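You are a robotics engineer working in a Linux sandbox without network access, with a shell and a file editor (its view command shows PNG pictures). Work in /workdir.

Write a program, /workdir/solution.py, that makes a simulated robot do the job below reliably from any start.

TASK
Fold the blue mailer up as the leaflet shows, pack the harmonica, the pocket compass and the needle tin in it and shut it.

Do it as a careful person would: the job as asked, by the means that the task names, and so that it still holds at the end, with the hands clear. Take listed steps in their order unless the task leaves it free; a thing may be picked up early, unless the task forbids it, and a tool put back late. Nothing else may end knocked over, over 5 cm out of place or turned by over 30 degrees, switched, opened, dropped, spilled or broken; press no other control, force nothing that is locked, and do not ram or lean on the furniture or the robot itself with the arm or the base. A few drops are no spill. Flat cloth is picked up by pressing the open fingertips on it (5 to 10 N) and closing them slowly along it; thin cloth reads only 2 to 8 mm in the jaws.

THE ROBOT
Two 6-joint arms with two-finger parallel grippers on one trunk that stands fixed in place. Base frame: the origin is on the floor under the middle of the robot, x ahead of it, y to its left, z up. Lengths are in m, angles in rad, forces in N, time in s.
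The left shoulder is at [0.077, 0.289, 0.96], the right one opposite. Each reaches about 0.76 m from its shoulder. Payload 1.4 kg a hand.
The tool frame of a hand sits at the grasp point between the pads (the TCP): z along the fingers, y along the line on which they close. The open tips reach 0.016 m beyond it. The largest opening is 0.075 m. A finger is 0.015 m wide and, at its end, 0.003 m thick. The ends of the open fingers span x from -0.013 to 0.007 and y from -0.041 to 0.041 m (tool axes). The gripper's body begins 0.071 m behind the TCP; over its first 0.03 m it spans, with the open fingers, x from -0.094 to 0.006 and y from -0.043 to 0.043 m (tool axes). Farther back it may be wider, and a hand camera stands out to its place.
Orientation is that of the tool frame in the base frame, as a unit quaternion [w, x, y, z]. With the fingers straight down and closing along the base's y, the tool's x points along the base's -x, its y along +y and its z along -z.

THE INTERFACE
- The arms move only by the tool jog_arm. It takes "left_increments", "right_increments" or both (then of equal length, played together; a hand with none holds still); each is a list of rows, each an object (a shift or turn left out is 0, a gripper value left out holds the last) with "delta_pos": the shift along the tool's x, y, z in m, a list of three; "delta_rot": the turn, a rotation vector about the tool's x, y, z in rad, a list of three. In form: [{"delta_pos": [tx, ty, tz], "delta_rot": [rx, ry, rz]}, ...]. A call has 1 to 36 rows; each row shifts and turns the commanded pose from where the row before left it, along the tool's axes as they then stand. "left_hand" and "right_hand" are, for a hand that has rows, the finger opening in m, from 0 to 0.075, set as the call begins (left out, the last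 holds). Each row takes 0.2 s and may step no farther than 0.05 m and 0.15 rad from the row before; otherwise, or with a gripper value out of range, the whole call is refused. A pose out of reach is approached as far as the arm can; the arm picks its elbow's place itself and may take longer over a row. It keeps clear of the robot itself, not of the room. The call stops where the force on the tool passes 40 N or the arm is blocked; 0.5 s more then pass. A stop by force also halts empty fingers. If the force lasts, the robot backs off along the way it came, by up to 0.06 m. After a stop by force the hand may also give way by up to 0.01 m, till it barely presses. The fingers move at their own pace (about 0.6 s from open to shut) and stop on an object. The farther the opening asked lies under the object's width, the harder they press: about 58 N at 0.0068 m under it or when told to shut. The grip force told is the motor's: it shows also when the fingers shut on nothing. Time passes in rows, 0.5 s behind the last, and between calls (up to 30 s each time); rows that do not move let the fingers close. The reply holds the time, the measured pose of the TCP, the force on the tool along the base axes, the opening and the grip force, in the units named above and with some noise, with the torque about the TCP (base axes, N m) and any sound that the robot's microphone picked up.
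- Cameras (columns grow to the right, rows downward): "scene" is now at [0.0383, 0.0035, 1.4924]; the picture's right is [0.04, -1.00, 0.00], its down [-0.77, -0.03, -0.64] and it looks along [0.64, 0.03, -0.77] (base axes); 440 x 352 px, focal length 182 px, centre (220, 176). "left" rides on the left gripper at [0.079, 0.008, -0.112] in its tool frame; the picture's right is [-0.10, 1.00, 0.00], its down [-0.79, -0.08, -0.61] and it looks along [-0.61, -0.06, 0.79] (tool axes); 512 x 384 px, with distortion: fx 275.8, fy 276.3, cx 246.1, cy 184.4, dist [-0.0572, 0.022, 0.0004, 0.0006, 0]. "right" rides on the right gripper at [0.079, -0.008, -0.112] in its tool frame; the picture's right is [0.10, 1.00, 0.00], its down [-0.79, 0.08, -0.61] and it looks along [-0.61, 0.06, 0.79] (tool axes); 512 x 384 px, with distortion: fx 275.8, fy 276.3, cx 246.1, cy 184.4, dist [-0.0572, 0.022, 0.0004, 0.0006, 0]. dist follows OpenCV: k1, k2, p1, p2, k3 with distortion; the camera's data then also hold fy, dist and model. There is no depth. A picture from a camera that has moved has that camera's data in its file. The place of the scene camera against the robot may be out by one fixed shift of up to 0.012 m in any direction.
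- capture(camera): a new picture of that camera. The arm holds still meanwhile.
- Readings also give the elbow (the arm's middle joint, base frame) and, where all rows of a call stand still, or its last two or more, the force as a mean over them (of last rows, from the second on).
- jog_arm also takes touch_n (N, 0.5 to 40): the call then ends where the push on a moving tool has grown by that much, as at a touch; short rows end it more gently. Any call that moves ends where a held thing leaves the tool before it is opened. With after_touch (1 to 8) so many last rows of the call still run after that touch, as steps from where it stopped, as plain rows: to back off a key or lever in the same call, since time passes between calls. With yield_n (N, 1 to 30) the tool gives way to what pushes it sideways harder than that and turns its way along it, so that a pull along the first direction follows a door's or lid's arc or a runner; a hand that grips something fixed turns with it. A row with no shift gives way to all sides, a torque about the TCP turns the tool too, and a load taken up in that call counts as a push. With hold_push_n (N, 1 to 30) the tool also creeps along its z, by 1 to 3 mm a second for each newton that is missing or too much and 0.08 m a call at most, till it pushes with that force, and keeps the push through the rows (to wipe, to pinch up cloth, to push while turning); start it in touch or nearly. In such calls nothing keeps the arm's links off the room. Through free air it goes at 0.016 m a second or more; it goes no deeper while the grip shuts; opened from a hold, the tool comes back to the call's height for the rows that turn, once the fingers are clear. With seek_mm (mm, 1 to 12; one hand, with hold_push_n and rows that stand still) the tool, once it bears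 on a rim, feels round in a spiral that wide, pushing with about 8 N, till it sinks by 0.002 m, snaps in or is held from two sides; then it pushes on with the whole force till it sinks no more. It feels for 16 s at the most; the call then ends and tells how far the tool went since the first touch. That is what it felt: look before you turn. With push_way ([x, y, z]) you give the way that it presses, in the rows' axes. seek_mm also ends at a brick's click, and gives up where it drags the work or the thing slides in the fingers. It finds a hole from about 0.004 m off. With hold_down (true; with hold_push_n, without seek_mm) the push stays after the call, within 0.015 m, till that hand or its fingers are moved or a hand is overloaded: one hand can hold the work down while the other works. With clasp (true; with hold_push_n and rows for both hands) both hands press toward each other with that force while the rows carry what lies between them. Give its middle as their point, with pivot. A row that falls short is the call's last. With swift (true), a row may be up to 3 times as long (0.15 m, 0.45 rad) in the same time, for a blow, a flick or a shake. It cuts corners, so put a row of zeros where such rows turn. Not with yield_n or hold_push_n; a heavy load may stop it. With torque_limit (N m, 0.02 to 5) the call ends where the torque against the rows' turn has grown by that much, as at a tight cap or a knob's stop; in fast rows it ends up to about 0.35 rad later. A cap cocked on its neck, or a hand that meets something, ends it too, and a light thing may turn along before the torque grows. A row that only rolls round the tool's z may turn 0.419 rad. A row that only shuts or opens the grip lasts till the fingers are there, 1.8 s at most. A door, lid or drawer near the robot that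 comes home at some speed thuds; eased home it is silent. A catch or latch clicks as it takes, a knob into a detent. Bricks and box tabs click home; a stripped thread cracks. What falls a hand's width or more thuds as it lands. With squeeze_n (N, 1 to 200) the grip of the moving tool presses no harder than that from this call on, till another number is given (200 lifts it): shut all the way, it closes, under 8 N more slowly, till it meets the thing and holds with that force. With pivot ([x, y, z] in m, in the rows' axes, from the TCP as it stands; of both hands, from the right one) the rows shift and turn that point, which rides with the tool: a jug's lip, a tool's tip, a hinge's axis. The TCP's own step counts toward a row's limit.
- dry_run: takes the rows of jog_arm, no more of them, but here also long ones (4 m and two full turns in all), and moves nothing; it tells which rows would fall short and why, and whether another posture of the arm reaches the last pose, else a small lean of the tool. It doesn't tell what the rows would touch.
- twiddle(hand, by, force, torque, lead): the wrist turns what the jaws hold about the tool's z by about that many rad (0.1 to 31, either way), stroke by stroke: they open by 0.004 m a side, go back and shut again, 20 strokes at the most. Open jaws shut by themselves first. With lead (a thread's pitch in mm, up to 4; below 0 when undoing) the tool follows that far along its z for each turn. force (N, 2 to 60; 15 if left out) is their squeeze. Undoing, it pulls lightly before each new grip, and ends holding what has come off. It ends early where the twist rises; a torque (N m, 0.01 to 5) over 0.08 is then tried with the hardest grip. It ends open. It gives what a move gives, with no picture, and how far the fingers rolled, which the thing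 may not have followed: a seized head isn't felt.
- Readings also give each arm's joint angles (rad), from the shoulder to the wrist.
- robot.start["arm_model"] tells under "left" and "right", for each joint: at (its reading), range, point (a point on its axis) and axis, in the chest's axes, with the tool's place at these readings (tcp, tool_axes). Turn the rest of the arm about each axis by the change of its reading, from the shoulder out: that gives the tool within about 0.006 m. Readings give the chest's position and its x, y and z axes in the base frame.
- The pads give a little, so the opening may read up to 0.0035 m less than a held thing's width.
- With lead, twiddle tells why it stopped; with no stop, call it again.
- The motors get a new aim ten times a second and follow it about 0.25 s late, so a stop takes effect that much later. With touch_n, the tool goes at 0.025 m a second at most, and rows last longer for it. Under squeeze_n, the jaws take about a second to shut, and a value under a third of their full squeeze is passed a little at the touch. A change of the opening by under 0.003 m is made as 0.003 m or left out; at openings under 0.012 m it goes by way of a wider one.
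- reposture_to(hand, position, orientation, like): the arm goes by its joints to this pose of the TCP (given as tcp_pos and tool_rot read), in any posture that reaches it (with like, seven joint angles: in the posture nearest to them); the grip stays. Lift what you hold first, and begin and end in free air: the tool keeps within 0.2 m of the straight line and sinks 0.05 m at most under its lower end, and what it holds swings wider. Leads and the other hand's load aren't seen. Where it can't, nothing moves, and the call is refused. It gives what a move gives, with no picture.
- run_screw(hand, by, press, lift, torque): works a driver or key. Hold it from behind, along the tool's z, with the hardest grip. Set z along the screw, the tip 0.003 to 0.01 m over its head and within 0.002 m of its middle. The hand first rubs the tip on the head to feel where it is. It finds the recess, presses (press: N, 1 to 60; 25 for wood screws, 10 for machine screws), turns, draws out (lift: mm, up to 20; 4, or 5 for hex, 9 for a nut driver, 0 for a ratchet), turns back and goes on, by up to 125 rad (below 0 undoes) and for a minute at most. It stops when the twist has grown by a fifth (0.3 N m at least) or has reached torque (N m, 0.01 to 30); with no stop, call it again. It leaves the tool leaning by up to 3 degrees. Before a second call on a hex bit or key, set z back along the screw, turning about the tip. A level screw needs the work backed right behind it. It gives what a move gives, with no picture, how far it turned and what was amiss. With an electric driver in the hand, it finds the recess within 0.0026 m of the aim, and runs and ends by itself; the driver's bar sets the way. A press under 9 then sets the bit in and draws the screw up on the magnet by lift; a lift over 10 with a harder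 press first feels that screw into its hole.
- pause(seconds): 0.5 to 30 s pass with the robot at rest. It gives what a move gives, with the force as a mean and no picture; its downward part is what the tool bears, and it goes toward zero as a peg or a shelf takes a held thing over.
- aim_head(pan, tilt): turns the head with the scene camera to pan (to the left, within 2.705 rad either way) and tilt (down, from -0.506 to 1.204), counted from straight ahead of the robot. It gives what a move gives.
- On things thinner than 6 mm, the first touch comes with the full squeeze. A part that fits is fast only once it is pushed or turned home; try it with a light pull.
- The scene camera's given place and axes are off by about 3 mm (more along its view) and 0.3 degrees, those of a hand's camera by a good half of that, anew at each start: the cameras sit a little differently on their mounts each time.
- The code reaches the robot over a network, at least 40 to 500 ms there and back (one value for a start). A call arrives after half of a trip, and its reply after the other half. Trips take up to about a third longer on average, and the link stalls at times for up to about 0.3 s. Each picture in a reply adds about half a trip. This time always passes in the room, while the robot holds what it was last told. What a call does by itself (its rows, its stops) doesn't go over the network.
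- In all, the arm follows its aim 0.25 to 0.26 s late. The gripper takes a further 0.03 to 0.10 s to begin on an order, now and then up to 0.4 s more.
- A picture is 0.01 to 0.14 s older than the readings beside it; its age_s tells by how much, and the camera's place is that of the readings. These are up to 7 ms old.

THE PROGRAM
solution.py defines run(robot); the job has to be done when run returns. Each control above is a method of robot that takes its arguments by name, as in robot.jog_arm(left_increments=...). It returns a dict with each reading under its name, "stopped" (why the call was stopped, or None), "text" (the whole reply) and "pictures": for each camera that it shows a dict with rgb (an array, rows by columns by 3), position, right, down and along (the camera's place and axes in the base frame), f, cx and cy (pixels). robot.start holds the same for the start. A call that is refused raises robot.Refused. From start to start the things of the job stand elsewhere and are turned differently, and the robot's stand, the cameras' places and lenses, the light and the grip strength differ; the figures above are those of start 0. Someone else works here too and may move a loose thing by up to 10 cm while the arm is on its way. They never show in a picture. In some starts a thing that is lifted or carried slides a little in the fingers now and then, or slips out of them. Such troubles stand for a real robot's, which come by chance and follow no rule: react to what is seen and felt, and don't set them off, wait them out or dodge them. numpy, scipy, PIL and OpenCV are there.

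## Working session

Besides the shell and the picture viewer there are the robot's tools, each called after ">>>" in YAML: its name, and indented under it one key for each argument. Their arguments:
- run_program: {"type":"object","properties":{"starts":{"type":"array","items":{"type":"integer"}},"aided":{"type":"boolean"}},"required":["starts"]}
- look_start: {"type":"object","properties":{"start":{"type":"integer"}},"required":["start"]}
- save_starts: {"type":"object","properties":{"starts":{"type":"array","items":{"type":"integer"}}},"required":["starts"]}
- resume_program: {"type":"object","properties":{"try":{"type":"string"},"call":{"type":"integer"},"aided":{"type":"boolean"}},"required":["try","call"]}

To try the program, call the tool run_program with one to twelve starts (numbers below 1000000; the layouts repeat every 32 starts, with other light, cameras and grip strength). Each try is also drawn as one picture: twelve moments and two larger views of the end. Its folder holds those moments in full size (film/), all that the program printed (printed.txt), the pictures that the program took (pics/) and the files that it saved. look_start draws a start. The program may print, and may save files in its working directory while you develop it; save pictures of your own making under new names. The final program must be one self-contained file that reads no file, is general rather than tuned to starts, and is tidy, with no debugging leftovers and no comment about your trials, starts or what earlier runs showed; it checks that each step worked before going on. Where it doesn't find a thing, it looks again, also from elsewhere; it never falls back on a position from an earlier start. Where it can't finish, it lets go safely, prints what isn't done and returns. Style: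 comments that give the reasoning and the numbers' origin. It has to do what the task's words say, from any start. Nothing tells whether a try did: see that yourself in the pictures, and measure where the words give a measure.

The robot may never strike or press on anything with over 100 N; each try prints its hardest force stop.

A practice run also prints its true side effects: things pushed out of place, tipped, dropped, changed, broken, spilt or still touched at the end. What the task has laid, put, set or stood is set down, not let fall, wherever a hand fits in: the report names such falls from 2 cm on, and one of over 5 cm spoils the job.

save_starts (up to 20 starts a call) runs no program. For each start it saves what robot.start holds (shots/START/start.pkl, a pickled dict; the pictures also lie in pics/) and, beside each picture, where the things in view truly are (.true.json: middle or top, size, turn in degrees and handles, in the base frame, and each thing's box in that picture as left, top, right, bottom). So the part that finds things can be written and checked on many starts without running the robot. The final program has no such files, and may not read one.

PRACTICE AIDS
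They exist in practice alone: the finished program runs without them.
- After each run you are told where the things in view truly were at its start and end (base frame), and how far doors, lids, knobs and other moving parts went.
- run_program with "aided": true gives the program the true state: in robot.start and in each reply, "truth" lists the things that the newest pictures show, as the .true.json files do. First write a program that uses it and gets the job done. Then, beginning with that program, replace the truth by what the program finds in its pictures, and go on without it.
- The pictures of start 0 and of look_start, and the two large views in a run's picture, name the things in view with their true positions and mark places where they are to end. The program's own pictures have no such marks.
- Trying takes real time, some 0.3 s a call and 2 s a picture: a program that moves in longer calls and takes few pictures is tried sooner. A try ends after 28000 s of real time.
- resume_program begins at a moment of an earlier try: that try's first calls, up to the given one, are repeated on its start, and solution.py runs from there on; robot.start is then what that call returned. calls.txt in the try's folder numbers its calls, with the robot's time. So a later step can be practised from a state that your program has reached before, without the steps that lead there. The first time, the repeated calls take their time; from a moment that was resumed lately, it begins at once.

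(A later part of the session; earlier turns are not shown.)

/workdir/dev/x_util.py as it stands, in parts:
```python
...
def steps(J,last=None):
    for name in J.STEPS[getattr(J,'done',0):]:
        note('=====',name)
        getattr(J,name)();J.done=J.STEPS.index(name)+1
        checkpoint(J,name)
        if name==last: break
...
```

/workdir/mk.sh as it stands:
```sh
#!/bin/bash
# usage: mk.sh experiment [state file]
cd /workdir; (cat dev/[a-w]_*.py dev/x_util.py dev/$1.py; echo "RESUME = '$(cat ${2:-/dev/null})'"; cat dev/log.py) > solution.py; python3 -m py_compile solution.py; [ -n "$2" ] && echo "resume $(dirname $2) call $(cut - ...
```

```bash
cd /workdir && cat dev/q_job.py dev/x_util.py dev/log.py dev/e1.py dev/e3.py mock.py
```

```text
class Job(Folder):
    """The steps of the leaflet, each one checked."""

    def fold_of(self, *names):
        self.measure(None, *self.arms, loose=names, doubt=45)
        return self.box.folds[names[0]]

    def start_flap(self, arm, name, edge, moment):
        for attempt in range(5):
            self.lift(arm, name, edge, moment, end_on=12 + attempt)
            if self.fold_of(name) > 9:
                return
        raise Trouble('the %s does not come off the table' % name)

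    def start_front(self):
        left, right = self.arms
        self.hold(left, (-5, 25))
        self.start_flap(right, FRONT, (-114.3, 25), 0.24)
        self.unhold(left)
        for _ in range(3):
            if self.box.folds[FRONT] > 21:
                break
            self.hold(left, (15, 25), force=18, brace=2)
            self.tilt_up(right, FRONT, (-105, 25), 50)
            self.fold_of(FRONT)
            self.unhold(left)

    def start_tuck(self):
        left, right = self.arms
        self.hold(right, (165, 0), LID)
        self.start_flap(left, TUCK, (271.2, 0), 0.2)
        self.unhold(right)

    def fold_back(self):
        left, right = self.arms
        self.hold(right, (-20, 0), force=19, brace=0, lean=42)
        self.raise_lid(left)
        self.push_wall(left, BACK, 0, 148, 35, 10)
        self.unhold(right)
        self.fold_of(BACK)

    def fold_front(self):
        left, right = self.arms
        self.hold(left, (22, 36), force=20, brace=2, lean=-4, pitch=24, via=(-0.022, 0.01, 0.085))
        self.push_wall(right, FRONT, -22, 142, 56, 0)
        self.unhold(left, via=(-0.022, 0.01, 0.1))
        self.fold_of(FRONT)

    def turn_round(self):
        self.pinch_front(self.left)
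        self.move_to(self.left, self.lengthwise)

    def fold_ears(self, arm):
        holder = self.body.other(arm)
        self.press_down(holder)
        for name in (arm.hand + ' front ear', arm.hand + ' back ear'):
            self.push_flap(arm, name)
            self.fold_of(name)
        self.let_go(holder)

    def fold_side(self, arm):
        holder = self.body.other(arm)
        self.press_down(holder)
        self.tilt_up(arm, arm.hand + ' outer wall', (0, 203 * arm.side), 88, pitch=15, holder=holder)
        clicked = self.roll_in(arm)
        self.let_go(holder)
        if self.fold_of(arm.hand + ' outer wall') < 78 or not clicked:
            raise Trouble('the %s side has not clicked home' % arm.hand)
        self.box = self.box.folded({name: 90 for name in (FRONT, BACK, arm.hand + ' front ear', arm.hand + ' back ear')})
        self.fast |= {arm.hand + name for name in (' outer wall', ' wall top', ' inner wall', ' front ear', ' back ear')}

    def right_ears(self):
        self.fold_ears(self.right)

    def left_ears(self):
        self.pinch_front(self.right)
        self.fold_ears(self.left)

    def right_side(self):
        self.pinch_ear(self.left)
        self.fold_side(self.right)

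    def left_side(self):
        self.pinch_side(self.right)
        self.move_to(self.right, self.lengthwise)
        self.fold_side(self.left)
        self.fast |= {FRONT, BACK}
        self.aside(*self.arms)
        self.measure(None, *self.arms)

    def pack_all(self):
        harmonica, compass, tin = self.things
        self.pack(harmonica, 23, 0, 12, lean=19)
        self.pack(compass, -18, -26, 22)
        self.pack(tin, -18, 30, 22)

    def fold_wings(self):
        for arm in self.arms:
            holder = self.body.other(arm)
            self.pinch_tuck(holder)
            self.push_flap(arm, arm.hand + ' lid wing')
            if arm is self.right:
                self.aside(arm)
                self.move_to(holder, self.crosswise)
            self.let_go(holder)
        self.aside(self.left)

    def shut(self):
        """The right hand bends the tuck flap over and leads it in behind the front wall, while the left one cups
        the corner between back wall and lid; then the right one presses the lid home."""
        body, (left, right), chain = self.body, self.arms, (LID, TUCK)
        self.approach(left, lambda: (self.box.point((84, 0, 65)), self.hand(left, 52, 10)), (4, 0, 15), 0, loose=[TUCK])
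        body.follow(Way(left, (4, 0, 15)).to(self.box.point((60, 0, 45)), speed=0.008))
        body.settle(left)
        body.follow(Way(left, (4, 0, 15)).to(self.box.point((54, 0, 45)), speed=0.003))
        body.settle(left, rounds=2)

        def edge(bent):
            fold = bent.folds[TUCK]
            force = min(6, 0.1 / (0.057 * np.sin(max(fold, 5) * DEG))) * min(1, (fold - self.box.folds[TUCK]) / 10)
            return bent.point((271.2, 0, 0), TUCK), self.hand(right, 75, 10), -force * UP, [-UP, bent.way((1, 0, 0))]

        paddle = Finger(right, (0, -7, 2), (6, 3))
        self.approach(right, lambda: (edge(self.box)[0] + 0.03 * UP, edge(self.box)[1]), paddle.tip, 0)
        box = self.box
        body.settle(right, within=2 * MM)
        body.follow(Way(right, paddle.tip).to(*edge(box)[:2], speed=0.005))
        self.steer({paddle: [edge(bent) for bent in box.sweep(chain, (box.folds[LID], box.folds[TUCK]), (4, 88), step=4)]})

        def face(bent):
            normal, along = bent.way(UP, TUCK), bent.way((1, 0, 0), TUCK)
            return (bent.point((252, 0, 0), TUCK), self.hand(right, np.interp(bent.folds[LID], (0, 20), (70, 55)), 10), 2.6 * normal, [normal, along])

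        def cup(bent):
            low, lid = bent.point((54, 0, 48)), bent.point([(u, 0, -1) for u in range(144, 195)], LID)
            point = lid[np.abs(np.linalg.norm(lid - low, axis=1) - 0.062).argmin()]
            u, _, w = box.local(point) - box.local(low)
            return point, self.hand(left, np.arctan2(w, -u) / DEG, 8), 1.5 * bent.way(UP, LID), [bent.way(UP, LID), bent.way((1, 0, 0), LID)]

        leader, cupper = Finger(right, (3, -1, 15), (5, 2)), Finger(left, (4, -31, 15), (5, 2))
        body.follow(Way(left).by(box.way((0.04, 0, 0.02))))
        self.steer({leader: [face(bent) for bent in box.sweep(chain, (4, 88), (20, 90), (30, 92), step=3)]})
        point, rot = cup(box.folded({LID: 30}))[:2]
        body.follow(Way(left, cupper.tip).to(point - 0.025 * rot[:, 2], rot, speed=0.015), openings={left: 0.06})
        body.settle(left, within=2 * MM)
        body.follow(Way(left, cupper.tip).to(point, speed=0.005))
        states = box.sweep(chain, (30, 92), (50, 116), (64, 114), step=3)
        self.steer({leader: [face(bent) for bent in states], cupper: [cup(bent) for bent in states]})

        def top(fold):
            bent = box.folded({LID: fold})
            return bent.point((200, 0, 0), LID), self.hand(right, 40, 10), 2 * bent.way(UP, LID), [bent.way(UP, LID), bent.way((1, 0, 0), LID)]

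        presser = Finger(right, leader.tip, (8, 2))
        body.follow(Way(right, leader.tip).by(box.way((-0.03, 0, 0.02)), push=np.zeros(3), speed=0.005).to(box.point((-60, 0, 140)), speed=0.01)
                    .to(*top(48)[:2], speed=0.01))
        self.steer({presser: [top(fold) for fold in range(50, 70, 2)]})
        body.follow(Way(left, cupper.tip).by(box.way((0.05, 0, 0.05)), push=np.zeros(3), speed=0.008))
        self.steer({presser: [top(fold) for fold in [*range(70, 92, 2), 92, 92, 92]]})
        self.robot.pause(seconds=15)
        body.follow(Way(right, leader.tip).by(0.06 * UP, push=np.zeros(3), speed=0.004))
        self.box = box.folded({LID: 90, TUCK: 90})
        self.aside(*self.arms)
        self.fold_of(LID)

    STEPS = ['take_stock', 'clear_table', 'place_blank', 'start_front', 'start_tuck', 'fold_back', 'fold_front', 'turn_round', 'right_ears',
             'left_ears', 'right_side', 'left_side', 'pack_all', 'fold_wings', 'shut']

import sys as _sys
np.set_printoptions(precision=1,suppress=True,linewidth=200)
SHOW=();VERBOSE=False;KEEP=True;WATCHING=None;_kept=[0]
def C(a): return np.cos(a*DEG)
def S(a): return np.sin(a*DEG)
def caller(skip=2,n=2):
    f=_sys._getframe(skip);who=[]
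    while f and len(who)<n and f.f_code.co_name not in('main','run'):
        if f.f_code.co_name not in('approach','fold_of','<lambda>','measure','bend','steer','follow','rest','steps','dry','step','row'): who.append(f.f_code.co_name)
        f=f.f_back
    return '<'.join(who)
def show(arm,tag='',M=None):
    p,R=arm.pose(tip=arm.tip);Q=M.frame()[0].T if M else np.eye(3);lag=arm.lag()
    print(tag,arm.hand[0],'at',M.local(p) if M else p*1000,'lag',Q@lag[:3]*1000,Q@lag[3:]/DEG,'push',Q@arm.push[:3],'F',Q@arm.force,'gap %.1f'%(arm.gap*1000))
def short(k): return ''.join(w[0] for w in k.split())
def tfolds(): return {t['name'][12:]:t['now'] for t in ROBOT.truth.values() if 'now' in t and t['name'].startswith('blue mailer ')}
def ang(*names):
    T={short(k):v for k,v in tfolds().items()}
    return ' '.join('%s=%.0f'%(n,T[n]) for n in (names or T) if n in T and (names or abs(T[n])>2))
def tmailer(M):
    m=ROBOT.truth['blue mailer']
    y=(m['yaw']+90-M.yaw+90)%180-90+M.yaw
    return Mailer(m['centre'][0],m['centre'][1],y,{**M.folds,**tfolds()})
def overlay(view,M,name=None,k=2):
    im=cv2.resize(view.rgb[:,:,::-1].copy(),None,fx=k,fy=k,interpolation=cv2.INTER_CUBIC)
    for n,p in PANELS.items():
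        e=np.roll(p.outline,-1,axis=0)
        rim=np.concatenate([np.linspace(a,b,6,endpoint=False) for a,b in zip(p.outline,e)])
        px=view.project(M.point(rim+UP*CARD/2,n))
        cv2.polylines(im,[np.round((np.clip(px,-3e3,3e3)+.5)*k*8-4).astype(np.int32)],True,(0,255,255),1,cv2.LINE_AA,3)
    if view.marks is not None:
        for p in view.marks[2]: cv2.circle(im,tuple(np.round((p+.5)*k*8-4).astype(int).tolist()),10,(0,0,255),-1,cv2.LINE_AA,3)
    if view.camera.arm: im=im[::-1,::-1].copy()
    if name: cv2.imwrite(name,im)
    return im
def note(*a):
    with open('notes.txt','a') as o: print(ROBOT.n,*a,file=o)
def MEASURED(J,views,prior,doubts,misfit):
    M=J.box
    if not ROBOT.truth:
        note('M',caller(),'%.0f %.0f %.1f'%(M.x*1e3,M.y*1e3,M.yaw),' '.join('%s=%.0f'%(short(k),v) for k,v in M.folds.items() if abs(v)>3),'misfit %.2f'%misfit)
        if KEEP: keep('m%04d'%ROBOT.n,dict(views=views,prior=prior,doubts=doubts,est=M,truth=None,who=caller()))
        return
    T=tmailer(M);off=getattr(J,'off',np.zeros(2));T=T.moved(T.x+off[0],T.y+off[1],T.yaw)
    e=M.state()-T.state();p=prior.state()-T.state()
    note('M',caller(),'err %.0f %.0f %.1f (prior %.0f %.0f %.1f)'%(e[0]*1e3,e[1]*1e3,e[2],p[0]*1e3,p[1]*1e3,p[2]),
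         ' '.join('%s=%.0f%s'%(short(k),T.folds[k],'(%+.0f)'%d if abs(d)>2.5 else '') for k,d in zip(CREASES,e[3:]) if abs(T.folds[k])>3 or abs(d)>2.5),'misfit %.2f'%misfit)
    if KEEP: keep('m%04d'%ROBOT.n,dict(views=views,prior=prior,doubts=doubts,est=M,truth=T,who=caller()))
def WATCH(J,tracks,first):
    if not WATCHING or not any(w in caller(2,4) for w in WATCHING): return
    arm=list(tracks)[0].arm;J.look(arm);Q=J.box.frame()[0].T
    note('  w',first,ang(*SHOW),*['| at %s push %s lag %s'%(J.box.local(f.arm.pose(tip=f.arm.tip)[0]).round().astype(int),Q@f.arm.push[:3],(Q@f.arm.lag()[:3]*1e3).round().astype(int)) for f in tracks])
def steps(J,last=None):
    for name in J.STEPS[getattr(J,'done',0):]:
        note('=====',name)
        getattr(J,name)();J.done=J.STEPS.index(name)+1
        checkpoint(J,name)
        if name==last: break
CHEAT=True
def tthing(J,thing):
    t=ROBOT.truth[thing.name];pos=np.array(t['centre'][:2])+getattr(J,'off',0)
    if thing.round: return pos-0.003*rot_z(t['yaw']+90)[:2,0],wrap(t['yaw']+90)
    return pos,(t['yaw']+90)%180-90
_spot,_find=Packer.spot,Packer.find_things
def _spot2(J,arm,thing):
    J.before=thing.pos,thing.yaw;ok=_spot(J,arm,thing)
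    if CHEAT and ROBOT.truth: thing.pos,thing.yaw=tthing(J,thing);return True
    return ok
def _find2(J,things,views,tints):
    _find(J,things,views,tints)
    if ROBOT.truth:
        if not hasattr(J,'off'): J.off=np.array([J.box.x,J.box.y])-ROBOT.truth['blue mailer']['centre'][:2];note('off',J.off*1e3)
        note('F',*[(short(t.name),None if t.pos is None else ((t.pos-tthing(J,t)[0])*1e3).round()) for t in things if t.name in ROBOT.truth])
    if KEEP: keep('f%04d'%ROBOT.n,dict(views=views,box=J.box,truth={t.name:tthing(J,t) for t in things if t.name in ROBOT.truth}))
    if CHEAT and ROBOT.truth:
        for t in things: t.pos,t.yaw=tthing(J,t)
Packer.spot,Packer.find_things=_spot2,_find2
def SPOTTED(J,thing,view,score,pos,yaw):
    T=tthing(J,thing) if thing.name in ROBOT.truth else None
    note('S',thing.name,'%.2f'%score,*(((pos-T[0])*1e3,0 if thing.round else round((yaw-T[1]+90)%180-90)) if T else (pos*1e3,yaw)))
    if KEEP: keep('s%04d'%ROBOT.n,dict(view=view,box=J.box,name=thing.name,before=J.before,truth=T))

import pickle as _pickle, base64 as _b64, zlib as _zlib, traceback as _tb
class Logged:
    """dev only: counts calls"""
    def __init__(s, robot, n=0):
        s.r = robot; s.start = robot.start; s.Refused = robot.Refused; s.n = n; s.last = robot.start; s.truth = {}
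    def __getattr__(s, n):
        if n.startswith('__'): raise AttributeError(n)
        f = getattr(s.r, n)
        def g(**k):
            s.n += 1
            r = f(**k); s.last = r
            for t in r.get('truth', []): s.truth[t['name']] = t
            if 'left_ft_force' in r:
                import sys
                f_ = sys._getframe(1); who = []
                while f_ and len(who) < 12:
                    if f_.f_code.co_name not in ('send', 'follow', 'run', '<genexpr>'): who.append('%s:%d' % (f_.f_code.co_name, f_.f_lineno))
                    if f_.f_code.co_name in ('main', 'work'): break
                    f_ = f_.f_back
                with open('log.txt', 'a') as o:
                    o.write('%d %.1f %s%s L%s %.1f R%s %.1f %s\n' % (s.n, r['t'], 'l' * ('left_increments' in k), 'r' * ('right_increments' in k), np.round(r['left_ft_force']).astype(int), r['left_finger_gap'] * 1e3,
                            np.round(r['right_ft_force']).astype(int), r['right_finger_gap'] * 1e3, '<'.join(who[:3])))
            return r
        return g
def _dump(o):
    if isinstance(o, (Arm, Body, Camera, Mailer, Chain, Job)) or type(o).__name__ in ('Thing',):
        return o
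class _P(_pickle.Pickler):
    def persistent_id(s, o):
        if isinstance(o, Logged): return 'robot'
        if isinstance(o, type) and globals().get(o.__name__) is o and o.__module__ == __name__: return 'cls:' + o.__name__
class _U(_pickle.Unpickler):
    def persistent_load(s, k):
        return s.robot if k == 'robot' else globals()[k[4:]]
def checkpoint(job, name):
    import io
    job.body.reply = None
    f = io.BytesIO(); _P(f).dump(job)
    n = job.body.robot.n
    open('state_%s.txt' % name, 'w').write('%d %s' % (n, _b64.b64encode(_zlib.compress(f.getvalue())).decode()))
    note('== checkpoint', name, 't', job.body.robot.last.get('t'))
def keep(name,obj):
    import io
    f=io.BytesIO();_P(f).dump(obj);open(name+'.pk','wb').write(f.getvalue())
def load(path):
    import io
    u=_U(io.BytesIO(open(path,'rb').read()));u.robot=None;return u.load()
def _gs(s):
    d={k:v for k,v in s.__dict__.items() if k not in('blueness','cardness','tints')};d['rgb']=cv2.imencode('.png',s.rgb)[1];d['hidden']=cv2.imencode('.png',s.hidden)[1];return d
def _ss(s,d):
    s.__dict__.update(d);s.rgb=cv2.imdecode(d['rgb'],1)
    if 'hidden' in d: s.hidden=cv2.imdecode(d['hidden'],0)
View.__getstate__=_gs;View.__setstate__=_ss
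def run(robot):
    import io
    if RESUME:
        n, blob = RESUME.split()
        robot = Logged(robot, int(n))
        u = _U(io.BytesIO(_zlib.decompress(_b64.b64decode(blob)))); u.robot = robot
        job = u.load()
    else:
        robot = Logged(robot); job = Job(robot)
    global ROBOT; ROBOT = robot
    global print
    import builtins;_print=builtins.print
    def print(*a,file=None,**k):
        if file is None: note(*a)
        else: _print(*a,file=file,**k)
    try: main(job)
    except Trouble as e:
        t='TROUBLE %s @ %s'%(e,'<'.join('%s:%d'%(f.name,f.lineno) for f in _tb.extract_tb(e.__traceback__)[:1:-1]));note(t);_print(t)
    else: _print('all steps done')
_rest=Body.rest
def rest(s,*a,**k):
    _rest(s,*a,**k)
    if caller(2,1)=='seat' and ROBOT.truth:
        h=a[0].hand[0];JJ.look(a[0]);A=a[0];Q=JJ.box.frame()[0].T
        note('  r',k,' '.join('%s=%.1f'%(short(n),v) for n,v in tfolds().items() if short(n) in('fw','bw',*(h+x for x in('ow','wt','iw')))),'grip',A.grip,'gap %.1f'%(A.gap*1e3),JJ.box.local(A.pose(tip=np.array((4,0,15))*MM)[0]),'lean %.1f'%(np.arcsin((Q@A.pose()[1][:,1])[2])/DEG*A.side),'F',Q@A.force)
Body.rest=rest
def main(J):
    global JJ;JJ=J
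    steps(J)
SHOW=('fw','bw','l','tf','llw','rlw')
def main(J):
    global JJ,WATCHING;JJ=J
    steps(J,'pack_all') if J.done<13 else 0
    WATCHING=['fold_wings','shut']
    steps(J)
# kinematic dry run of the whole job from a saved state: python3 mock.py runs/X/state_name.txt ...
exec(open('/workdir/lib.py').read())
import io,time,sys,traceback,builtins
def loadstate(path,robot=None):
    n,blob=open(path).read().split();u=_U(io.BytesIO(_zlib.decompress(_b64.b64decode(blob))));u.robot=robot;return u.load()
class Mock:
    truth={};n=0;last={};rows=0;tree=None
    def pause(s,**k): pass
STAT={}
def worst(kind,v):
    k=(kind,caller(4,2));STAT[k]=min(STAT.get(k,9e9),v)
_row=Arm.row
def row(a):
    r=_row(a);J=ROBOT.job
    worst('limit '+a.hand[0],np.minimum(a.q_aim-a.chain.low,a.chain.high-a.q_aim).min()/DEG)
    b=a.balls(a.q_told);worst('plate '+a.hand[0],Worker.gaps(NONE,b).min()*1e3)
    o=J.body.other(a);worst('hands told',room_between(b,o.balls(o.q_told))*1e3)
    b=a.balls();worst('hands',room_between(b,o.balls())*1e3)
    if ROBOT.tree is None: ROBOT.tree=cKDTree(J.table.cloud)
    worst('room '+a.hand[0],(ROBOT.tree.query(b[:,:3])[0]-b[:,3]).min()*1e3)
    worst('lag '+a.hand[0],-np.linalg.norm(a.pose(a.q_told)[0]-a.pose(a.q_aim)[0])*1e3)
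    return r
Arm.row=row;NONE=cKDTree(np.zeros((1,3)))
LIM={'limit':2.7,'plate':4,'hands':20,'room':12,'lag':-155}
def report():
    for (kind,who),v in STAT.items():
        if v<LIM[kind.split()[0]]: print('     !',kind,'%.0f'%v,who)
    STAT.clear()
def send(body,rows,openings=None,**k):
    ROBOT.n+=1;ROBOT.rows+=len(next(iter(rows.values())))
    for a,o in (openings or {}).items(): a.opening=a.gap=float(o)
    for a in rows: a.q=a.q_aim.copy()
    if openings and 0.012 in openings.values(): body.heard='click'
Body.send=send
Body.settle=lambda s,*a,**k:None
Job.measure=lambda s,*a,**k:None
Job.spot=lambda s,*a:True
Job.offset=lambda s,*a:0.0
Job.in_box=lambda s,*a:True
Job.holds=lambda s,*a:True
_close=Folder.close_on
def close_on(s,arm,name):
    try: _close(s,arm,name)
    except Trouble:
        pos, rot = arm.pose(arm.q_aim, np.array(TIP) * MM)
        s.held = name, s.box.local(pos, name), s.box.frame(name)[0].T @ rot
Job.close_on=close_on
def print(*a,**k):
    if not str(a[0]).startswith(('   pinch','   seat','   slid','   pick','   park','   !!')): builtins.print(*a,**k)
def dry(J,first=None,last=None):
    global ROBOT;ROBOT=J.robot=J.body.robot=Mock();ROBOT.job=J
    for name in J.STEPS[J.done:]:
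        t=time.time();n=ROBOT.n
        try: getattr(J,name)()
        except Trouble as e:
            report();print('TROUBLE',name,e,'<'.join('%s:%d'%(f.name,f.lineno) for f in traceback.extract_tb(e.__traceback__)[:0:-1]));return False
        report()
        if VERB: print('==',name,ROBOT.n-n,'calls %.1fs'%(time.time()-t))
        if name==last: break
    return True
VERB=False
if __name__=='__main__':
    for p in sys.argv[1:]:
        print('####',p);J=loadstate(p);J.choose_places() if J.done==1 else 0;dry(J)
```

```bash
cd /workdir && cat > dev/e4.py <<'E'
SHOW=('fw','bw','l','tf','llw','rlw')
def main(J):
    global JJ,WATCHING;JJ=J
    J.done=max(J.done,13)
    WATCHING=['fold_wings','shut']
    steps(J)
E
./mk.sh e4 runs/069_start13/state_left_side.txt; cat fm.sh last.sh lib.py; ls runs | tail -12
```

```text
resume runs/069_start13 call 834
#!/bin/bash
# usage: fm.sh cols scale indices... : montage of the last run's film frames
cd /workdir; d=$(ls -d runs/* | sort -V | tail -1); c=$1; s=$2; shift 2; f=(); all=($(ls $d/film/*)); for i in "$@"; do f+=(${all[$i]}); done; python3 mont.py v/a.png $c $s ${f[@]}
#!/bin/bash
# usage: last.sh [first] [last] [cols] [scale]
cd /workdir; d=$(ls -d runs/* | sort -V | tail -1); echo $d; python3 mont.py v/a.png ${3:-4} ${4:-0.9} $(ls $d/pics/*png | sed -n ${1:-4},${2:-40}p)
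import glob
_src=''.join(open(f).read() for f in sorted(glob.glob('/workdir/dev/[a-w]_*.py')))+open('/workdir/dev/x_util.py').read()+open('/workdir/dev/log.py').read()
exec(compile(_src,'lib','exec'))
066_start0
067_start13
067_start22
067_start24
067_start5
068_start13
068_start22
068_start24
068_start5
069_start13
070_start13
071_start13
```

>>> resume_program:
  try: "runs/069_start13"
  call: 834
  aided: true

```text
start 13: the program ran to its end; ended at 1254 s after 284 calls; force stops 0; side effects: none; picture: runs/072_start13/film.png
truly, at the start (base frame, m): blue mailer middle [0.469, 0.072, 0.741], turned -18.0 degrees; harmonica middle [0.422, -0.323, 0.748], turned 170.0 degrees; blue mailer inside top [0.47, 0.076, 0.743], turned -18.0 degrees; pocket compass middle [0.459, -0.174, 0.748], turned 68.0 degrees; needle tin middle [0.533, 0.516, 0.748], turned 133.0 degrees; blue mailer left front ear middle [0.341, 0.027, 0.741], turned to -0.0 degrees (shut 90.0, open 0.0); blue mailer front wall middle [0.443, -0.007, 0.741], turned to 0.0 degrees (shut 90.0, open 0.0); blue mailer left inner wall middle [0.289, 0.129, 0.741], turned to -0.0 degrees (shut 90.0, open 0.0); blue mailer left wall top middle [0.321, 0.119, 0.741], turned to -0.0 degrees (shut 90.0, open 0.0); blue mailer left outer wall middle [0.354, 0.108, 0.741], turned to -0.0 degrees (shut 90.0, open 0.0); blue mailer left back ear middle [0.391, 0.182, 0.741], turned to 0.0 degrees (shut 90.0, open 0.0); blue mailer left lid wing middle [0.424, 0.259, 0.741], turned to 0.0 degrees (shut 90.0, open 0.0); blue mailer right front ear middle [0.546, -0.039, 0.741], turned to -0.0 degrees (shut 90.0, open 0.0); blue mailer back wall middle [0.494, 0.151, 0.741],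 turned to -0.0 degrees (shut 90.0, open 0.0); blue mailer lid middle [0.519, 0.228, 0.741], turned to -0.0 degrees (shut 90.0, open 0.0); blue mailer right outer wall middle [0.583, 0.035, 0.741], turned to -0.0 degrees (shut 90.0, open 0.0)
truly, at the end (base frame, m): blue mailer middle [0.422, -0.043, 0.741], turned 4.0 degrees; harmonica middle [0.358, -0.378, 0.748], turned 165.0 degrees; blue mailer inside top [0.421, -0.039, 0.743], turned 4.0 degrees; pocket compass middle [0.574, -0.246, 0.748], turned 57.0 degrees; needle tin middle [0.533, 0.516, 0.748], turned 133.0 degrees; copper shield can middle [0.405, -0.47, 0.773], turned -90.0 degrees; copper shield can middle [0.405, -0.56, 0.773], turned -90.0 degrees; blue mailer left front ear middle [0.338, -0.079, 0.772], turned to 86.4 degrees (shut 90.0, open 0.0); blue mailer left inner wall middle [0.326, -0.05, 0.802], turned to 62.1 degrees (shut 90.0, open 0.0); silvered amplifier tube middle [0.527, -0.482, 0.79], turned -90.0 degrees; blue mailer left wall top middle [0.295, -0.052, 0.794], turned to 56.8 degrees (shut 90.0, open 0.0); blue mailer left lid wing middle [0.34, -0.023, 0.854], turned to 83.2 degrees (shut 90.0, open 0.0); blue mailer front wall middle [0.425, -0.095, 0.773], turned to 88.9 degrees (shut 90.0, open 0.0); blue mailer tuck flap middle [0.42, -0.021, 0.916], turned to 63.5 degrees (shut 90.0, open 0.0); blue mailer left outer wall middle [0.314, -0.051, 0.766], turned to 51.0 degrees (shut 90.0, open 0.0); blue mailer lid middle [0.418, 0.006, 0.854], turned to 1.0 degrees (shut 90.0, open 0.0)
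truly, parts that move: blue mailer left front ear turns from 90 (shut) to 0 (open) degrees: -0 at the start, -0 to 90.1 on the way, 86.4 at the end; blue mailer front wall turns from 90 (shut) to 0 (open) degrees: 0 at the start, 0 to 88.9 on the way, 88.9 at the end; blue mailer left inner wall turns from 90 (shut) to 0 (open) degrees: -0 at the start, -0.1 to 111.6 on the way, 62.1 at the end; blue mailer left wall top turns from 90 (shut) to 0 (open) degrees: -0 at the start, -0 to 99.7 on the way, 56.8 at the end; blue mailer left outer wall turns from 90 (shut) to 0 (open) degrees: -0 at the start, -1 to 90.4 on the way, 51 at the end; blue mailer left back ear turns from 90 (shut) to 0 (open) degrees: 0 at the start, 0 to 90.1 on the way, 86.9 at the end; blue mailer left lid wing turns from 90 (shut) to 0 (open) degrees: 0 at the start, -0.1 to 141.3 on the way, 83.2 at the end; blue mailer right front ear turns from 90 (shut) to 0 (open) degrees: -0 at the start, -0 to 90.1 on the way, 89.4 at the end
all steps done
```

```bash
cd /workdir && cut -c1-220 runs/072_start13/notes.txt
```

```text
834 ===== fold_wings
840 M pinch<pinch_tuck err 2 -0 1.4 (prior 1 -4 0.7) fw=88 bw=88 l=-7 tf=17(-3) lfe=90 lbe=90 low=92 lwt=70(+22) liw=108(-18) llw=-0(-5) rfe=90 rbe=89 row=90(-3) rwt=93(-3) riw=86(+4) misfit 0.03
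850    pinch tuck flap right 2.0
856 M push_flap<fold_wings err 3 -0 -0.0 (prior 4 1 0.4) fw=88 bw=89 l=-6 tf=16 lfe=90 lbe=90 low=90(+3) lwt=70(+22) liw=107(-17) rfe=90 rbe=89 row=90(-3) rwt=93(-3) riw=86(+4) misfit 0.02
862   w 0 fw=88 bw=89 l=-6 tf=17 llw=2 rlw=0 | at [ 72 116 130] push [0. 0. 0.] lag [ 0  1 -9]
864   w 2 fw=88 bw=89 l=-6 tf=16 llw=7 rlw=0 | at [ 66 118 131] push [ 0.   0.2 -0. ] lag [-1  1 -9]
866   w 4 fw=88 bw=89 l=-7 tf=16 llw=10 rlw=0 | at [ 60 119 132] push [-0.6  0.3  0.1] lag [ -2   1 -10]
868   w 6 fw=88 bw=89 l=-7 tf=16 llw=16 rlw=0 | at [ 49 117 133] push [-2.   0.3  0.2] lag [  0   2 -11]
870   w 8 fw=88 bw=89 l=-7 tf=16 llw=24 rlw=0 | at [ 42 116 134] push [-2.1  0.5  0.2] lag [  0   1 -11]
872   w 10 fw=88 bw=89 l=-7 tf=16 llw=30 rlw=0 | at [ 37 114 134] push [-2.1  0.3  0.2] lag [ -1   0 -11]
874   w 12 fw=88 bw=89 l=-7 tf=16 llw=40 rlw=0 | at [ 30 109 135] push [-2.2  0.   0.2] lag [ -1   1 -11]
876   w 14 fw=88 bw=89 l=-7 tf=16 llw=44 rlw=0 | at [ 28 108 135] push [-2.3 -0.1  0.2] lag [ -4  -3 -10]
878   w 16 fw=88 bw=89 l=-7 tf=16 llw=68 rlw=0 | at [ 16  98 130] push [-2.5 -1.   0.2] lag [ 3  1 -6]
880   w 18 fw=88 bw=89 l=-7 tf=16 llw=82 rlw=0 | at [ 12  91 130] push [-1.6 -1.4  0.1] lag [ 5  2 -5]
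882   w 20 fw=88 bw=89 l=-7 tf=17 llw=89 rlw=0 | at [ 12  85 130] push [-0.7 -1.5  0.1] lag [ 3  0 -5]
884   w 22 fw=88 bw=89 l=-7 tf=18 llw=100 rlw=0 | at [ 12  77 132] push [ 0.2 -1.7 -0. ] lag [ 2  1 -7]
886   w 24 fw=88 bw=89 l=-7 tf=18 llw=109 rlw=0 | at [ 13  70 130] push [ 0.8 -1.4 -0.1] lag [ 1  1 -5]
888   w 26 fw=88 bw=89 l=-7 tf=19 llw=118 rlw=0 | at [ 17  64 131] push [ 1.2 -1.1 -0.1] lag [-1  0 -6]
890   w 28 fw=88 bw=89 l=-7 tf=19 llw=122 rlw=0 | at [ 22  59 131] push [ 1.3 -1.  -0.1] lag [-3 -2 -7]
892   w 30 fw=88 bw=89 l=-7 tf=20 llw=131 rlw=0 | at [ 21  52 118] push [ 1.4 -1.2 -0.1] lag [ 2 -1  7]
894   w 32 fw=88 bw=89 l=-6 tf=20 llw=139 rlw=0 | at [ 25  48 118] push [ 2.  -1.6 -0.2] lag [ 2 -1  6]
896   w 34 fw=88 bw=89 l=-6 tf=20 llw=141 rlw=0 | at [ 27  47 120] push [ 2.2 -1.9 -0.2] lag [0 0 4]
898   w 36 fw=88 bw=89 l=-6 tf=20 llw=141 rlw=0 | at [ 27  47 120] push [ 2.1 -1.8 -0.2] lag [-1  0  4]
900   w 38 fw=88 bw=89 l=-6 tf=20 llw=141 rlw=0 | at [ 27  47 120] push [ 1.9 -1.7 -0.2] lag [-1  0  4]
903   w 0 fw=88 bw=89 l=-6 tf=19 llw=137 rlw=0 | at [ 25  45 129] push [ 1.5 -1.7 -0.1] lag [-1  6 -5]
905   w 2 fw=88 bw=89 l=-6 tf=19 llw=120 rlw=0 | at [ 24  58 134] push [ 0.8 -0.1 -0.1] lag [ -5   0 -10]
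907   w 4 fw=88 bw=89 l=-6 tf=19 llw=108 rlw=0 | at [ 18  66 132] push [-0.1  0.6  0. ] lag [-3  1 -7]
909   w 6 fw=88 bw=89 l=-6 tf=19 llw=96 rlw=0 | at [ 18  76 136] push [-0.3  1.1  0. ] lag [ -5   0 -11]
911   w 8 fw=88 bw=89 l=-6 tf=19 llw=84 rlw=0 | at [ 12  86 120] push [-0.7  1.5  0.1] lag [ 2 -2  5]
913   w 10 fw=88 bw=89 l=-6 tf=19 llw=84 rlw=0 | at [ 17  93 123] push [-0.   0.8  0. ] lag [0 0 2]
924 M pinch<pinch_tuck err 4 1 0.2 (prior 4 4 -0.0) fw=88 bw=89 l=-7 tf=19(-5) lfe=87(+3) lbe=87(+3) low=52(+40) lwt=55(+37) liw=62(+28) llw=84(+7) rfe=90 rbe=89 row=90(-3) rwt=93(-3) riw=86(+4) rlw=0(-6) misfit 0.04
934    pinch tuck flap left 2.0
940 M push_flap<fold_wings err 4 0 -0.6 (prior 4 1 0.2) fw=88 bw=89 l=-6 tf=17 lfe=87(+3) lbe=87(+3) low=52(+41) lwt=55(+37) liw=62(+28) llw=84(+9) rfe=89 rbe=89 row=90(-3) rwt=93(-3) riw=86(+4) misfit 0.02
946   w 0 fw=88 bw=89 l=-6 tf=16 llw=84 rlw=3 | at [  74 -119  121] push [0. 0. 0.] lag [-2  3  0]
948   w 2 fw=88 bw=89 l=-6 tf=16 llw=84 rlw=7 | at [  66 -120  123] push [-0.1  0.5  0. ] lag [-2  2 -1]
950   w 4 fw=88 bw=89 l=-7 tf=16 llw=84 rlw=11 | at [  59 -121  124] push [-0.5  1.   0. ] lag [-2  2 -3]
952   w 6 fw=88 bw=89 l=-7 tf=16 llw=84 rlw=21 | at [  50 -118  125] push [-1.2  1.6  0.1] lag [ 0 -1 -3]
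954   w 8 fw=88 bw=89 l=-7 tf=16 llw=84 rlw=27 | at [  43 -116  126] push [-1.   1.6  0.1] lag [ 0 -1 -3]
956   w 10 fw=88 bw=89 l=-7 tf=16 llw=84 rlw=34 | at [  37 -113  127] push [-0.8  1.5  0.1] lag [-1 -1 -4]
958   w 12 fw=88 bw=90 l=-7 tf=16 llw=84 rlw=39 | at [  32 -110  127] push [-0.9  1.2  0.1] lag [-2  0 -4]
960   w 14 fw=88 bw=90 l=-7 tf=16 llw=84 rlw=42 | at [  30 -109  128] push [-1.1  1.2  0.1] lag [-6  3 -4]
962   w 16 fw=88 bw=90 l=-7 tf=16 llw=84 rlw=63 | at [  22 -100  128] push [-1.4  2.   0.1] lag [-2  1 -4]
964   w 18 fw=88 bw=90 l=-7 tf=16 llw=84 rlw=82 | at [ 11 -91 126] push [-1.2  2.3  0.1] lag [ 5 -2 -1]
966   w 20 fw=88 bw=90 l=-7 tf=16 llw=84 rlw=91 | at [  9 -85 125] push [-0.2  2.2  0. ] lag [ 5  0 -1]
968   w 22 fw=88 bw=90 l=-7 tf=17 llw=84 rlw=100 | at [ 14 -78 128] push [ 0.9  2.3 -0.1] lag [ 0  0 -4]
970   w 24 fw=89 bw=90 l=-7 tf=17 llw=84 rlw=112 | at [ 14 -70 129] push [ 1.4  2.1 -0.1] lag [ 0 -1 -4]
972   w 26 fw=89 bw=90 l=-7 tf=18 llw=84 rlw=118 | at [ 19 -66 131] push [ 1.6  1.6 -0.1] lag [-3  2 -6]
974   w 28 fw=89 bw=90 l=-7 tf=18 llw=84 rlw=132 | at [ 21 -56 136] push [ 1.6  1.7 -0.1] lag [ -2  -1 -11]
976   w 30 fw=89 bw=90 l=-7 tf=18 llw=84 rlw=139 | at [ 23 -51 135] push [ 1.5  1.  -0.1] lag [  0   0 -10]
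978   w 32 fw=89 bw=90 l=-7 tf=18 llw=84 rlw=143 | at [ 27 -49 131] push [ 1.7  0.8 -0.1] lag [-1  2 -7]
980   w 34 fw=89 bw=90 l=-7 tf=18 llw=84 rlw=145 | at [ 27 -47 132] push [ 1.8  1.3 -0.1] lag [-1  0 -8]
982   w 36 fw=89 bw=90 l=-7 tf=18 llw=84 rlw=145 | at [ 27 -47 132] push [ 1.7  1.2 -0.1] lag [-1  0 -8]
984   w 38 fw=89 bw=90 l=-7 tf=18 llw=84 rlw=145 | at [ 27 -47 132] push [ 1.5  1.1 -0.1] lag [-1  0 -8]
987   w 0 fw=89 bw=90 l=-7 tf=18 llw=84 rlw=136 | at [ 24 -51 129] push [ 1.3  1.1 -0.1] lag [-1  0 -4]
989   w 2 fw=89 bw=90 l=-7 tf=18 llw=84 rlw=125 | at [ 20 -57 128] push [ 0.9  1.4 -0.1] lag [-2  0 -3]
991   w 4 fw=89 bw=90 l=-7 tf=18 llw=84 rlw=113 | at [ 14 -64 129] push [ 0.4  1.3 -0. ] lag [ 1 -2 -4]
993   w 6 fw=89 bw=90 l=-7 tf=18 llw=84 rlw=100 | at [ 13 -76 126] push [ 0.3  0.9 -0. ] lag [ 1  1 -2]
995   w 8 fw=89 bw=90 l=-7 tf=18 llw=84 rlw=91 | at [ 11 -83 126] push [ 0.2  1.1 -0. ] lag [ 3  0 -1]
997   w 10 fw=89 bw=90 l=-7 tf=18 llw=84 rlw=87 | at [ 13 -92 125] push [ 0.4  1.3 -0. ] lag [3 0 0]
1008 == checkpoint fold_wings t 1148.5
1008 ===== shut
1014 M shut err 0 3 1.0 (prior -3 2 1.0) fw=89 bw=90 l=-6(+4) tf=19(-7) lfe=86(+4) lbe=87(+3) low=52(+41) lwt=55(+37) liw=62(+28) llw=84(+11) rfe=89 rbe=89 row=90(-3) rwt=93 riw=87(+3) rlw=87 misfit 0.01
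1030 M shut err -11 2 1.2 (prior 0 4 1.0) fw=89 bw=90 l=-6(+5) tf=19(-4) lfe=86(+4) lbe=87(+3) low=51(+41) lwt=55(+37) liw=62(+28) llw=84(+13) rfe=89 rbe=89 row=90(-3) rwt=93 riw=87(+3) rlw=87(-14) misfit 0.00
1035   w 0 fw=89 bw=90 l=-6 tf=24 llw=84 rlw=87 | at [ 32   2 214] push [ 0.   0.  -3.5] lag [ 0 -2  3]
1037   w 2 fw=89 bw=90 l=-3 tf=25 llw=84 rlw=87 | at [ 25   2 213] push [-0.1  0.  -3.1] lag [-1 -2  1]
1039   w 4 fw=89 bw=90 l=-1 tf=29 llw=84 rlw=87 | at [ 15   2 211] push [-0.7 -0.  -2.3] lag [ 1 -2 -2]
1041   w 6 fw=89 bw=90 l=0 tf=33 llw=84 rlw=87 | at [  8   3 208] push [-0.3  0.  -2.2] lag [ 1 -2 -4]
1043   w 8 fw=89 bw=90 l=0 tf=38 llw=84 rlw=87 | at [  3   3 205] push [ 0.4 -0.  -2.7] lag [-1 -2 -7]
1045   w 10 fw=89 bw=90 l=0 tf=58 llw=84 rlw=87 | at [ -2   3 193] push [ 0.5  0.  -3.7] lag [-1 -3 -2]
1047   w 12 fw=89 bw=90 l=-0 tf=75 llw=84 rlw=86 | at [ -9   3 177] push [ 0.3  0.  -3.9] lag [ 2 -3  5]
1049   w 14 fw=89 bw=90 l=-1 tf=82 llw=84 rlw=86 | at [-11   4 171] push [ 1.  -0.  -3.1] lag [ 1 -4  4]
1051   w 16 fw=89 bw=90 l=-1 tf=87 llw=84 rlw=86 | at [-12   3 165] push [ 1.1 -0.  -2.5] lag [ 1 -3  2]
1053   w 18 fw=89 bw=90 l=-1 tf=90 llw=84 rlw=86 | at [-12   3 163] push [ 1.3  0.  -2.2] lag [ 0 -3  0]
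1056   w 0 fw=89 bw=90 l=2 tf=90 llw=84 rlw=86 | at [ -1  -5 164] push [ 0.4  0.  -2.6] lag [-2  5 -6]
1058   w 2 fw=89 bw=91 l=9 tf=93 llw=84 rlw=86 | at [-12  -5 154] push [ 0.6  0.  -3.3] lag [ 1  5 -1]
1060   w 4 fw=89 bw=91 l=12 tf=94 llw=84 rlw=86 | at [-18  -4 149] push [ 1.7 -0.  -3.6] lag [-1  4 -3]
1062   w 6 fw=89 bw=91 l=-0 tf=62 llw=83 rlw=86 | at [-24   2 131] push [ 2.3  0.  -3.9] lag [-1 -2  8]
1064   w 8 fw=89 bw=91 l=-0 tf=54 llw=83 rlw=86 | at [-33   2 121] push [ 0.9  0.  -2. ] lag [ 2 -2 11]
1073   w 0 fw=89 bw=91 l=-0 tf=53 llw=83 rlw=86 | at [-36   1 117] push [-0. -0. -0.] lag [ 1 -1  4] | at [24  3 93] push [-1.2  0.  -0.9] lag [ 3 -3 11]
1075   w 2 fw=89 bw=91 l=-0 tf=53 llw=83 rlw=86 | at [-37   2 110] push [-0.3 -0.   0.7] lag [ 1 -2  1] | at [ 24  -3 102] push [1.3 0.  1.6] lag [0 3 0]
1077   w 4 fw=89 bw=91 l=0 tf=53 llw=83 rlw=86 | at [-38   1 100] push [-0.5 -0.   0.8] lag [ 2 -1  2] | at [ 19  -2 100] push [1.1 0.  1.6] lag [1 2 0]
1079   w 6 fw=89 bw=91 l=0 tf=53 llw=83 rlw=86 | at [-37   1  92] push [-0.1 -0.   0.9] lag [ 1 -1  1] | at [16 -3 97] push [ 1.6 -0.   2. ] lag [1 3 0]
1081   w 8 fw=89 bw=91 l=0 tf=53 llw=83 rlw=86 | at [-38   1  84] push [ 0.3 -0.   0.8] lag [ 0 -1  0] | at [11 -3 96] push [1.8 0.  2.3] lag [ 2  3 -2]
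1083   w 10 fw=89 bw=91 l=0 tf=53 llw=83 rlw=86 | at [-41   1  75] push [ 0.1 -0.   0.9] lag [ 1 -1  0] | at [ 9 -5 91] push [ 2.1 -0.   2.5] lag [1 5 0]
1085   w 12 fw=89 bw=91 l=0 tf=53 llw=83 rlw=86 | at [-41   1  71] push [ 0.4 -0.   0.7] lag [ 0 -1 -1] | at [ 8 -4 89] push [ 2.4 -0.   2.7] lag [0 4 1]
1088   w 0 fw=89 bw=91 l=-1 tf=64 llw=83 rlw=86 | at [-23   2 110] push [-1.2 -0.  -1.6] lag [ 8 -2  8]
1090   w 2 fw=89 bw=91 l=-1 tf=65 llw=83 rlw=86 | at [-22   1 110] push [ 0.1 -0.  -0.9] lag [ 4 -1  3]
1092   w 4 fw=89 bw=91 l=-1 tf=68 llw=83 rlw=86 | at [-21   0 109] push [ 0.7 -0.  -0.6] lag [-1  0  0]
1094   w 6 fw=89 bw=91 l=-1 tf=71 llw=83 rlw=86 | at [-23   0 105] push [ 0.6 -0.  -0.6] lag [-1  0 -2]
1096   w 8 fw=89 bw=91 l=-0 tf=78 llw=83 rlw=86 | at [-26  -1  98] push [ 0.5 -0.  -0.7] lag [-1  1 -1]
1099   w 0 fw=89 bw=91 l=0 tf=82 llw=83 rlw=86 | at [-28  -1  94] push [ 0.4 -0.  -0.7] lag [-1  1 -2]
1101   w 2 fw=89 bw=91 l=2 tf=86 llw=83 rlw=86 | at [-32   0  86] push [ 0.3  0.  -0.9] lag [1 0 0]
1103   w 4 fw=89 bw=91 l=2 tf=90 llw=83 rlw=86 | at [-32   0  82] push [ 0.7  0.  -0.9] lag [-1  0 -2]
1105   w 6 fw=89 bw=91 l=3 tf=97 llw=83 rlw=86 | at [-32   0  75] push [ 0.9 -0.  -1.2] lag [-1  1  0]
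1107   w 8 fw=89 bw=91 l=4 tf=101 llw=83 rlw=86 | at [-33  -1  70] push [ 0.7  0.  -1.1] lag [-1  1 -1]
1109   w 10 fw=89 bw=91 l=5 tf=105 llw=83 rlw=86 | at [-34  -1  65] push [ 0.6 -0.  -1.2] lag [ 0  1 -2]
1111   w 12 fw=89 bw=91 l=5 tf=106 llw=83 rlw=86 | at [-33   0  63] push [ 0.9  0.  -1.8] lag [-1  0 -1]
1118 M shut err -17 11 -1.0 (prior -12 41 -3.8) fw=89 bw=91 l=1(+15) tf=64(+31) lfe=86(+4) lbe=87(+3) low=51(+41) lwt=57(+35) liw=62(+28) llw=83(+19) rfe=89 rbe=90 row=90(-3) rwt=93 riw=87(+3) rlw=86(-21) misfit 0.08
1118 == checkpoint shut t None
```

View /workdir/runs/072_start13/film.png

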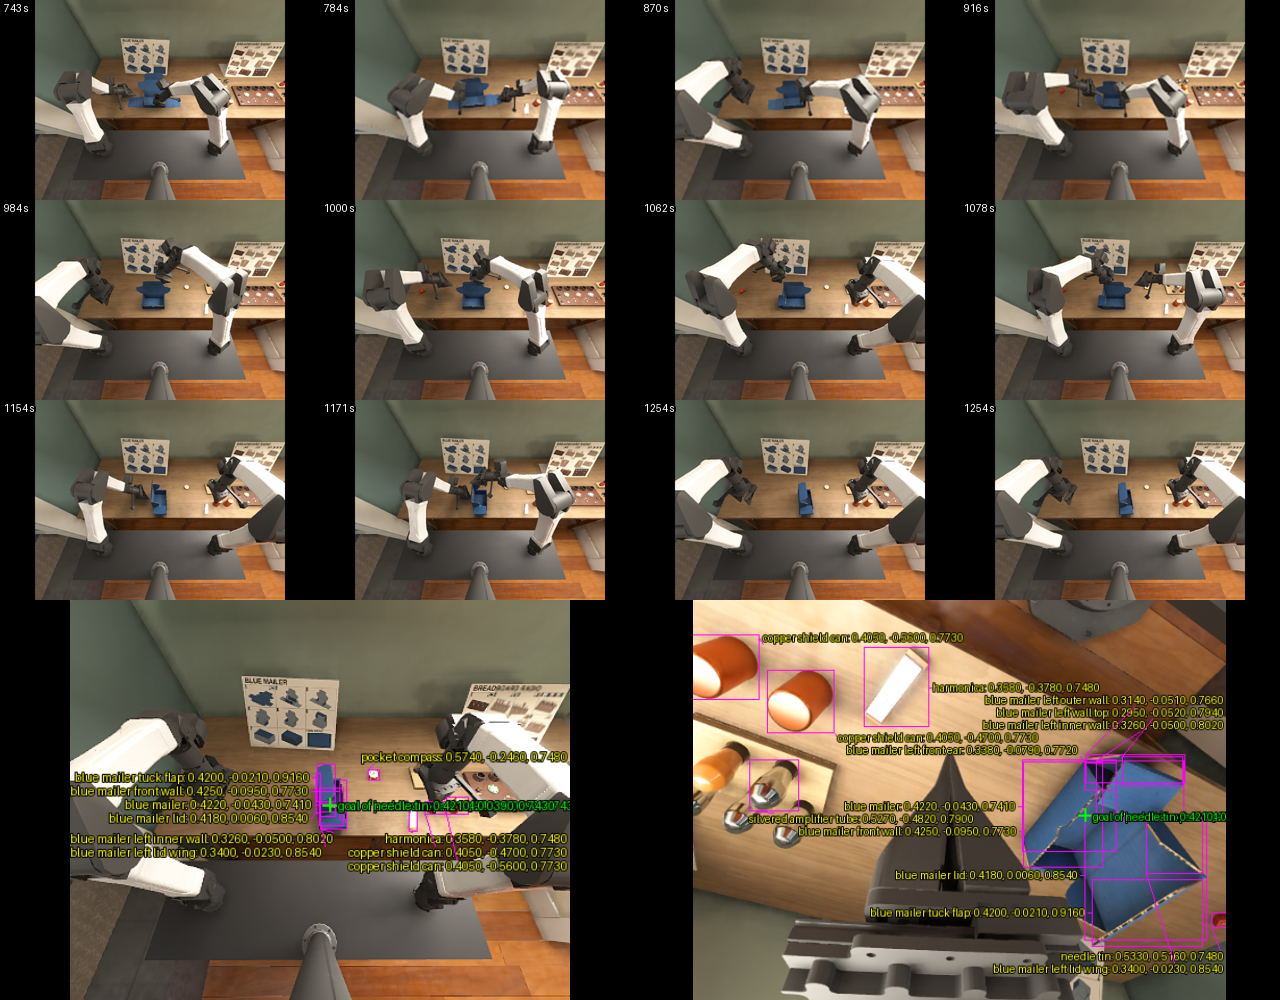

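```bash
cd /workdir && grep -l " l=9[0-2]" runs/*/printed.txt runs/*/notes.txt 2>/dev/null; grep -l "click" runs/0[2-5]*/printed.txt | tr '\n' ' '
```

```text
runs/057_start24/printed.txt
runs/046_start24/printed.txt runs/048_start24/printed.txt runs/050_start24/printed.txt 
```

```bash
cd /workdir && tail -75 runs/057_start24/printed.txt | cut -c1-200; grep -n "heard" runs/057_start24/calls.txt | tail -5; tail -3 runs/057_start24/calls.txt | cut -c1-300
```

```text
bw=91.2 l=57.7 tf=107.2 | [0.424, -0.007, 0.741] -1.0 0 [(array([-59., 139.]), array([0., 0.]))]
bw=91.2 l=57.7 tf=107.1 | [0.424, -0.007, 0.741] -1.0 0 [(array([-10., 123.]), array([0., 0.]))]
bw=91.2 l=57.7 tf=107.1 | [0.424, -0.008, 0.741] -1.0 0 [(array([-22., 110.]), array([-1.2, -1.6]))]
bw=91.2 l=57.7 tf=107.1 | [0.424, -0.008, 0.741] -1.0 0 [(array([-22., 109.]), array([-1. , -0.7]))]
bw=91.2 l=57.7 tf=107.1 | [0.424, -0.008, 0.741] -1.0 0 [(array([-23., 109.]), array([-1. , -0.3]))]
bw=91.2 l=58.8 tf=106.8 | [0.424, -0.008, 0.741] -1.0 0 [(array([-23., 107.]), array([-1.2, -0.6]))]
bw=91.2 l=63.1 tf=106.1 | [0.424, -0.008, 0.741] -1.0 0 [(array([-26., 101.]), array([-1.4, -1.4]))]
bw=91.2 l=63.7 tf=106.0 | [0.424, -0.008, 0.741] -1.0 0 [(array([-27., 100.]), array([-1.4, -1.4]))]
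bw=91.2 l=72.6 tf=102.8 | [0.424, -0.008, 0.741] -1.0 0 [(array([-31.,  89.]), array([-1.4, -2.4]))]
bw=91.2 l=76.1 tf=100.9 | [0.424, -0.008, 0.741] -1.0 0 [(array([-33.,  84.]), array([-1.5, -2.1]))]
bw=91.2 l=81.0 tf=97.6 | [0.424, -0.008, 0.741] -1.0 0 [(array([-34.,  77.]), array([-1.6, -2.1]))]
bw=91.2 l=84.8 tf=94.6 | [0.424, -0.008, 0.741] -1.0 0 [(array([-36.,  72.]), array([-1.8, -1.8]))]
bw=91.2 l=89.7 tf=90.0 | [0.424, -0.008, 0.741] -1.0 0 [(array([-37.,  65.]), array([-1.5, -2. ]))]
bw=91.2 l=91.5 tf=88.1 | [0.424, -0.008, 0.741] -1.0 0 [(array([-36.,  62.]), array([-1.2, -1.9]))]
bw=91.2 l=91.5 tf=88.1 | [0.424, -0.008, 0.741] -1.0 0 [(array([-36.,  62.]), array([-0.7, -2.5]))]
== checkpoint down call 899 t None
bw=91.2 l=91.5 tf=88.1 | [0.424, -0.008, 0.741] -1.0 0 [(array([-36.,  62.]), array([-0.7, -2.5]))]
bw=91.2 l=91.5 tf=88.1 | [0.424, -0.008, 0.741] -1.0 0 [(array([-37., 117.]), array([0., 0.]))]
bw=91.2 l=91.5 tf=88.1 | [0.424, -0.008, 0.741] -1.0 0 [(array([-37., 117.]), array([0., 0.]))]
bw=91.2 l=91.5 tf=88.1 | [0.424, -0.008, 0.741] -1.0 0 [(array([-37., 117.]), array([0., 0.]))]
908 1347.5 s jog_arm
909 1350.8 s jog_arm
910 1351.1 s capture
```

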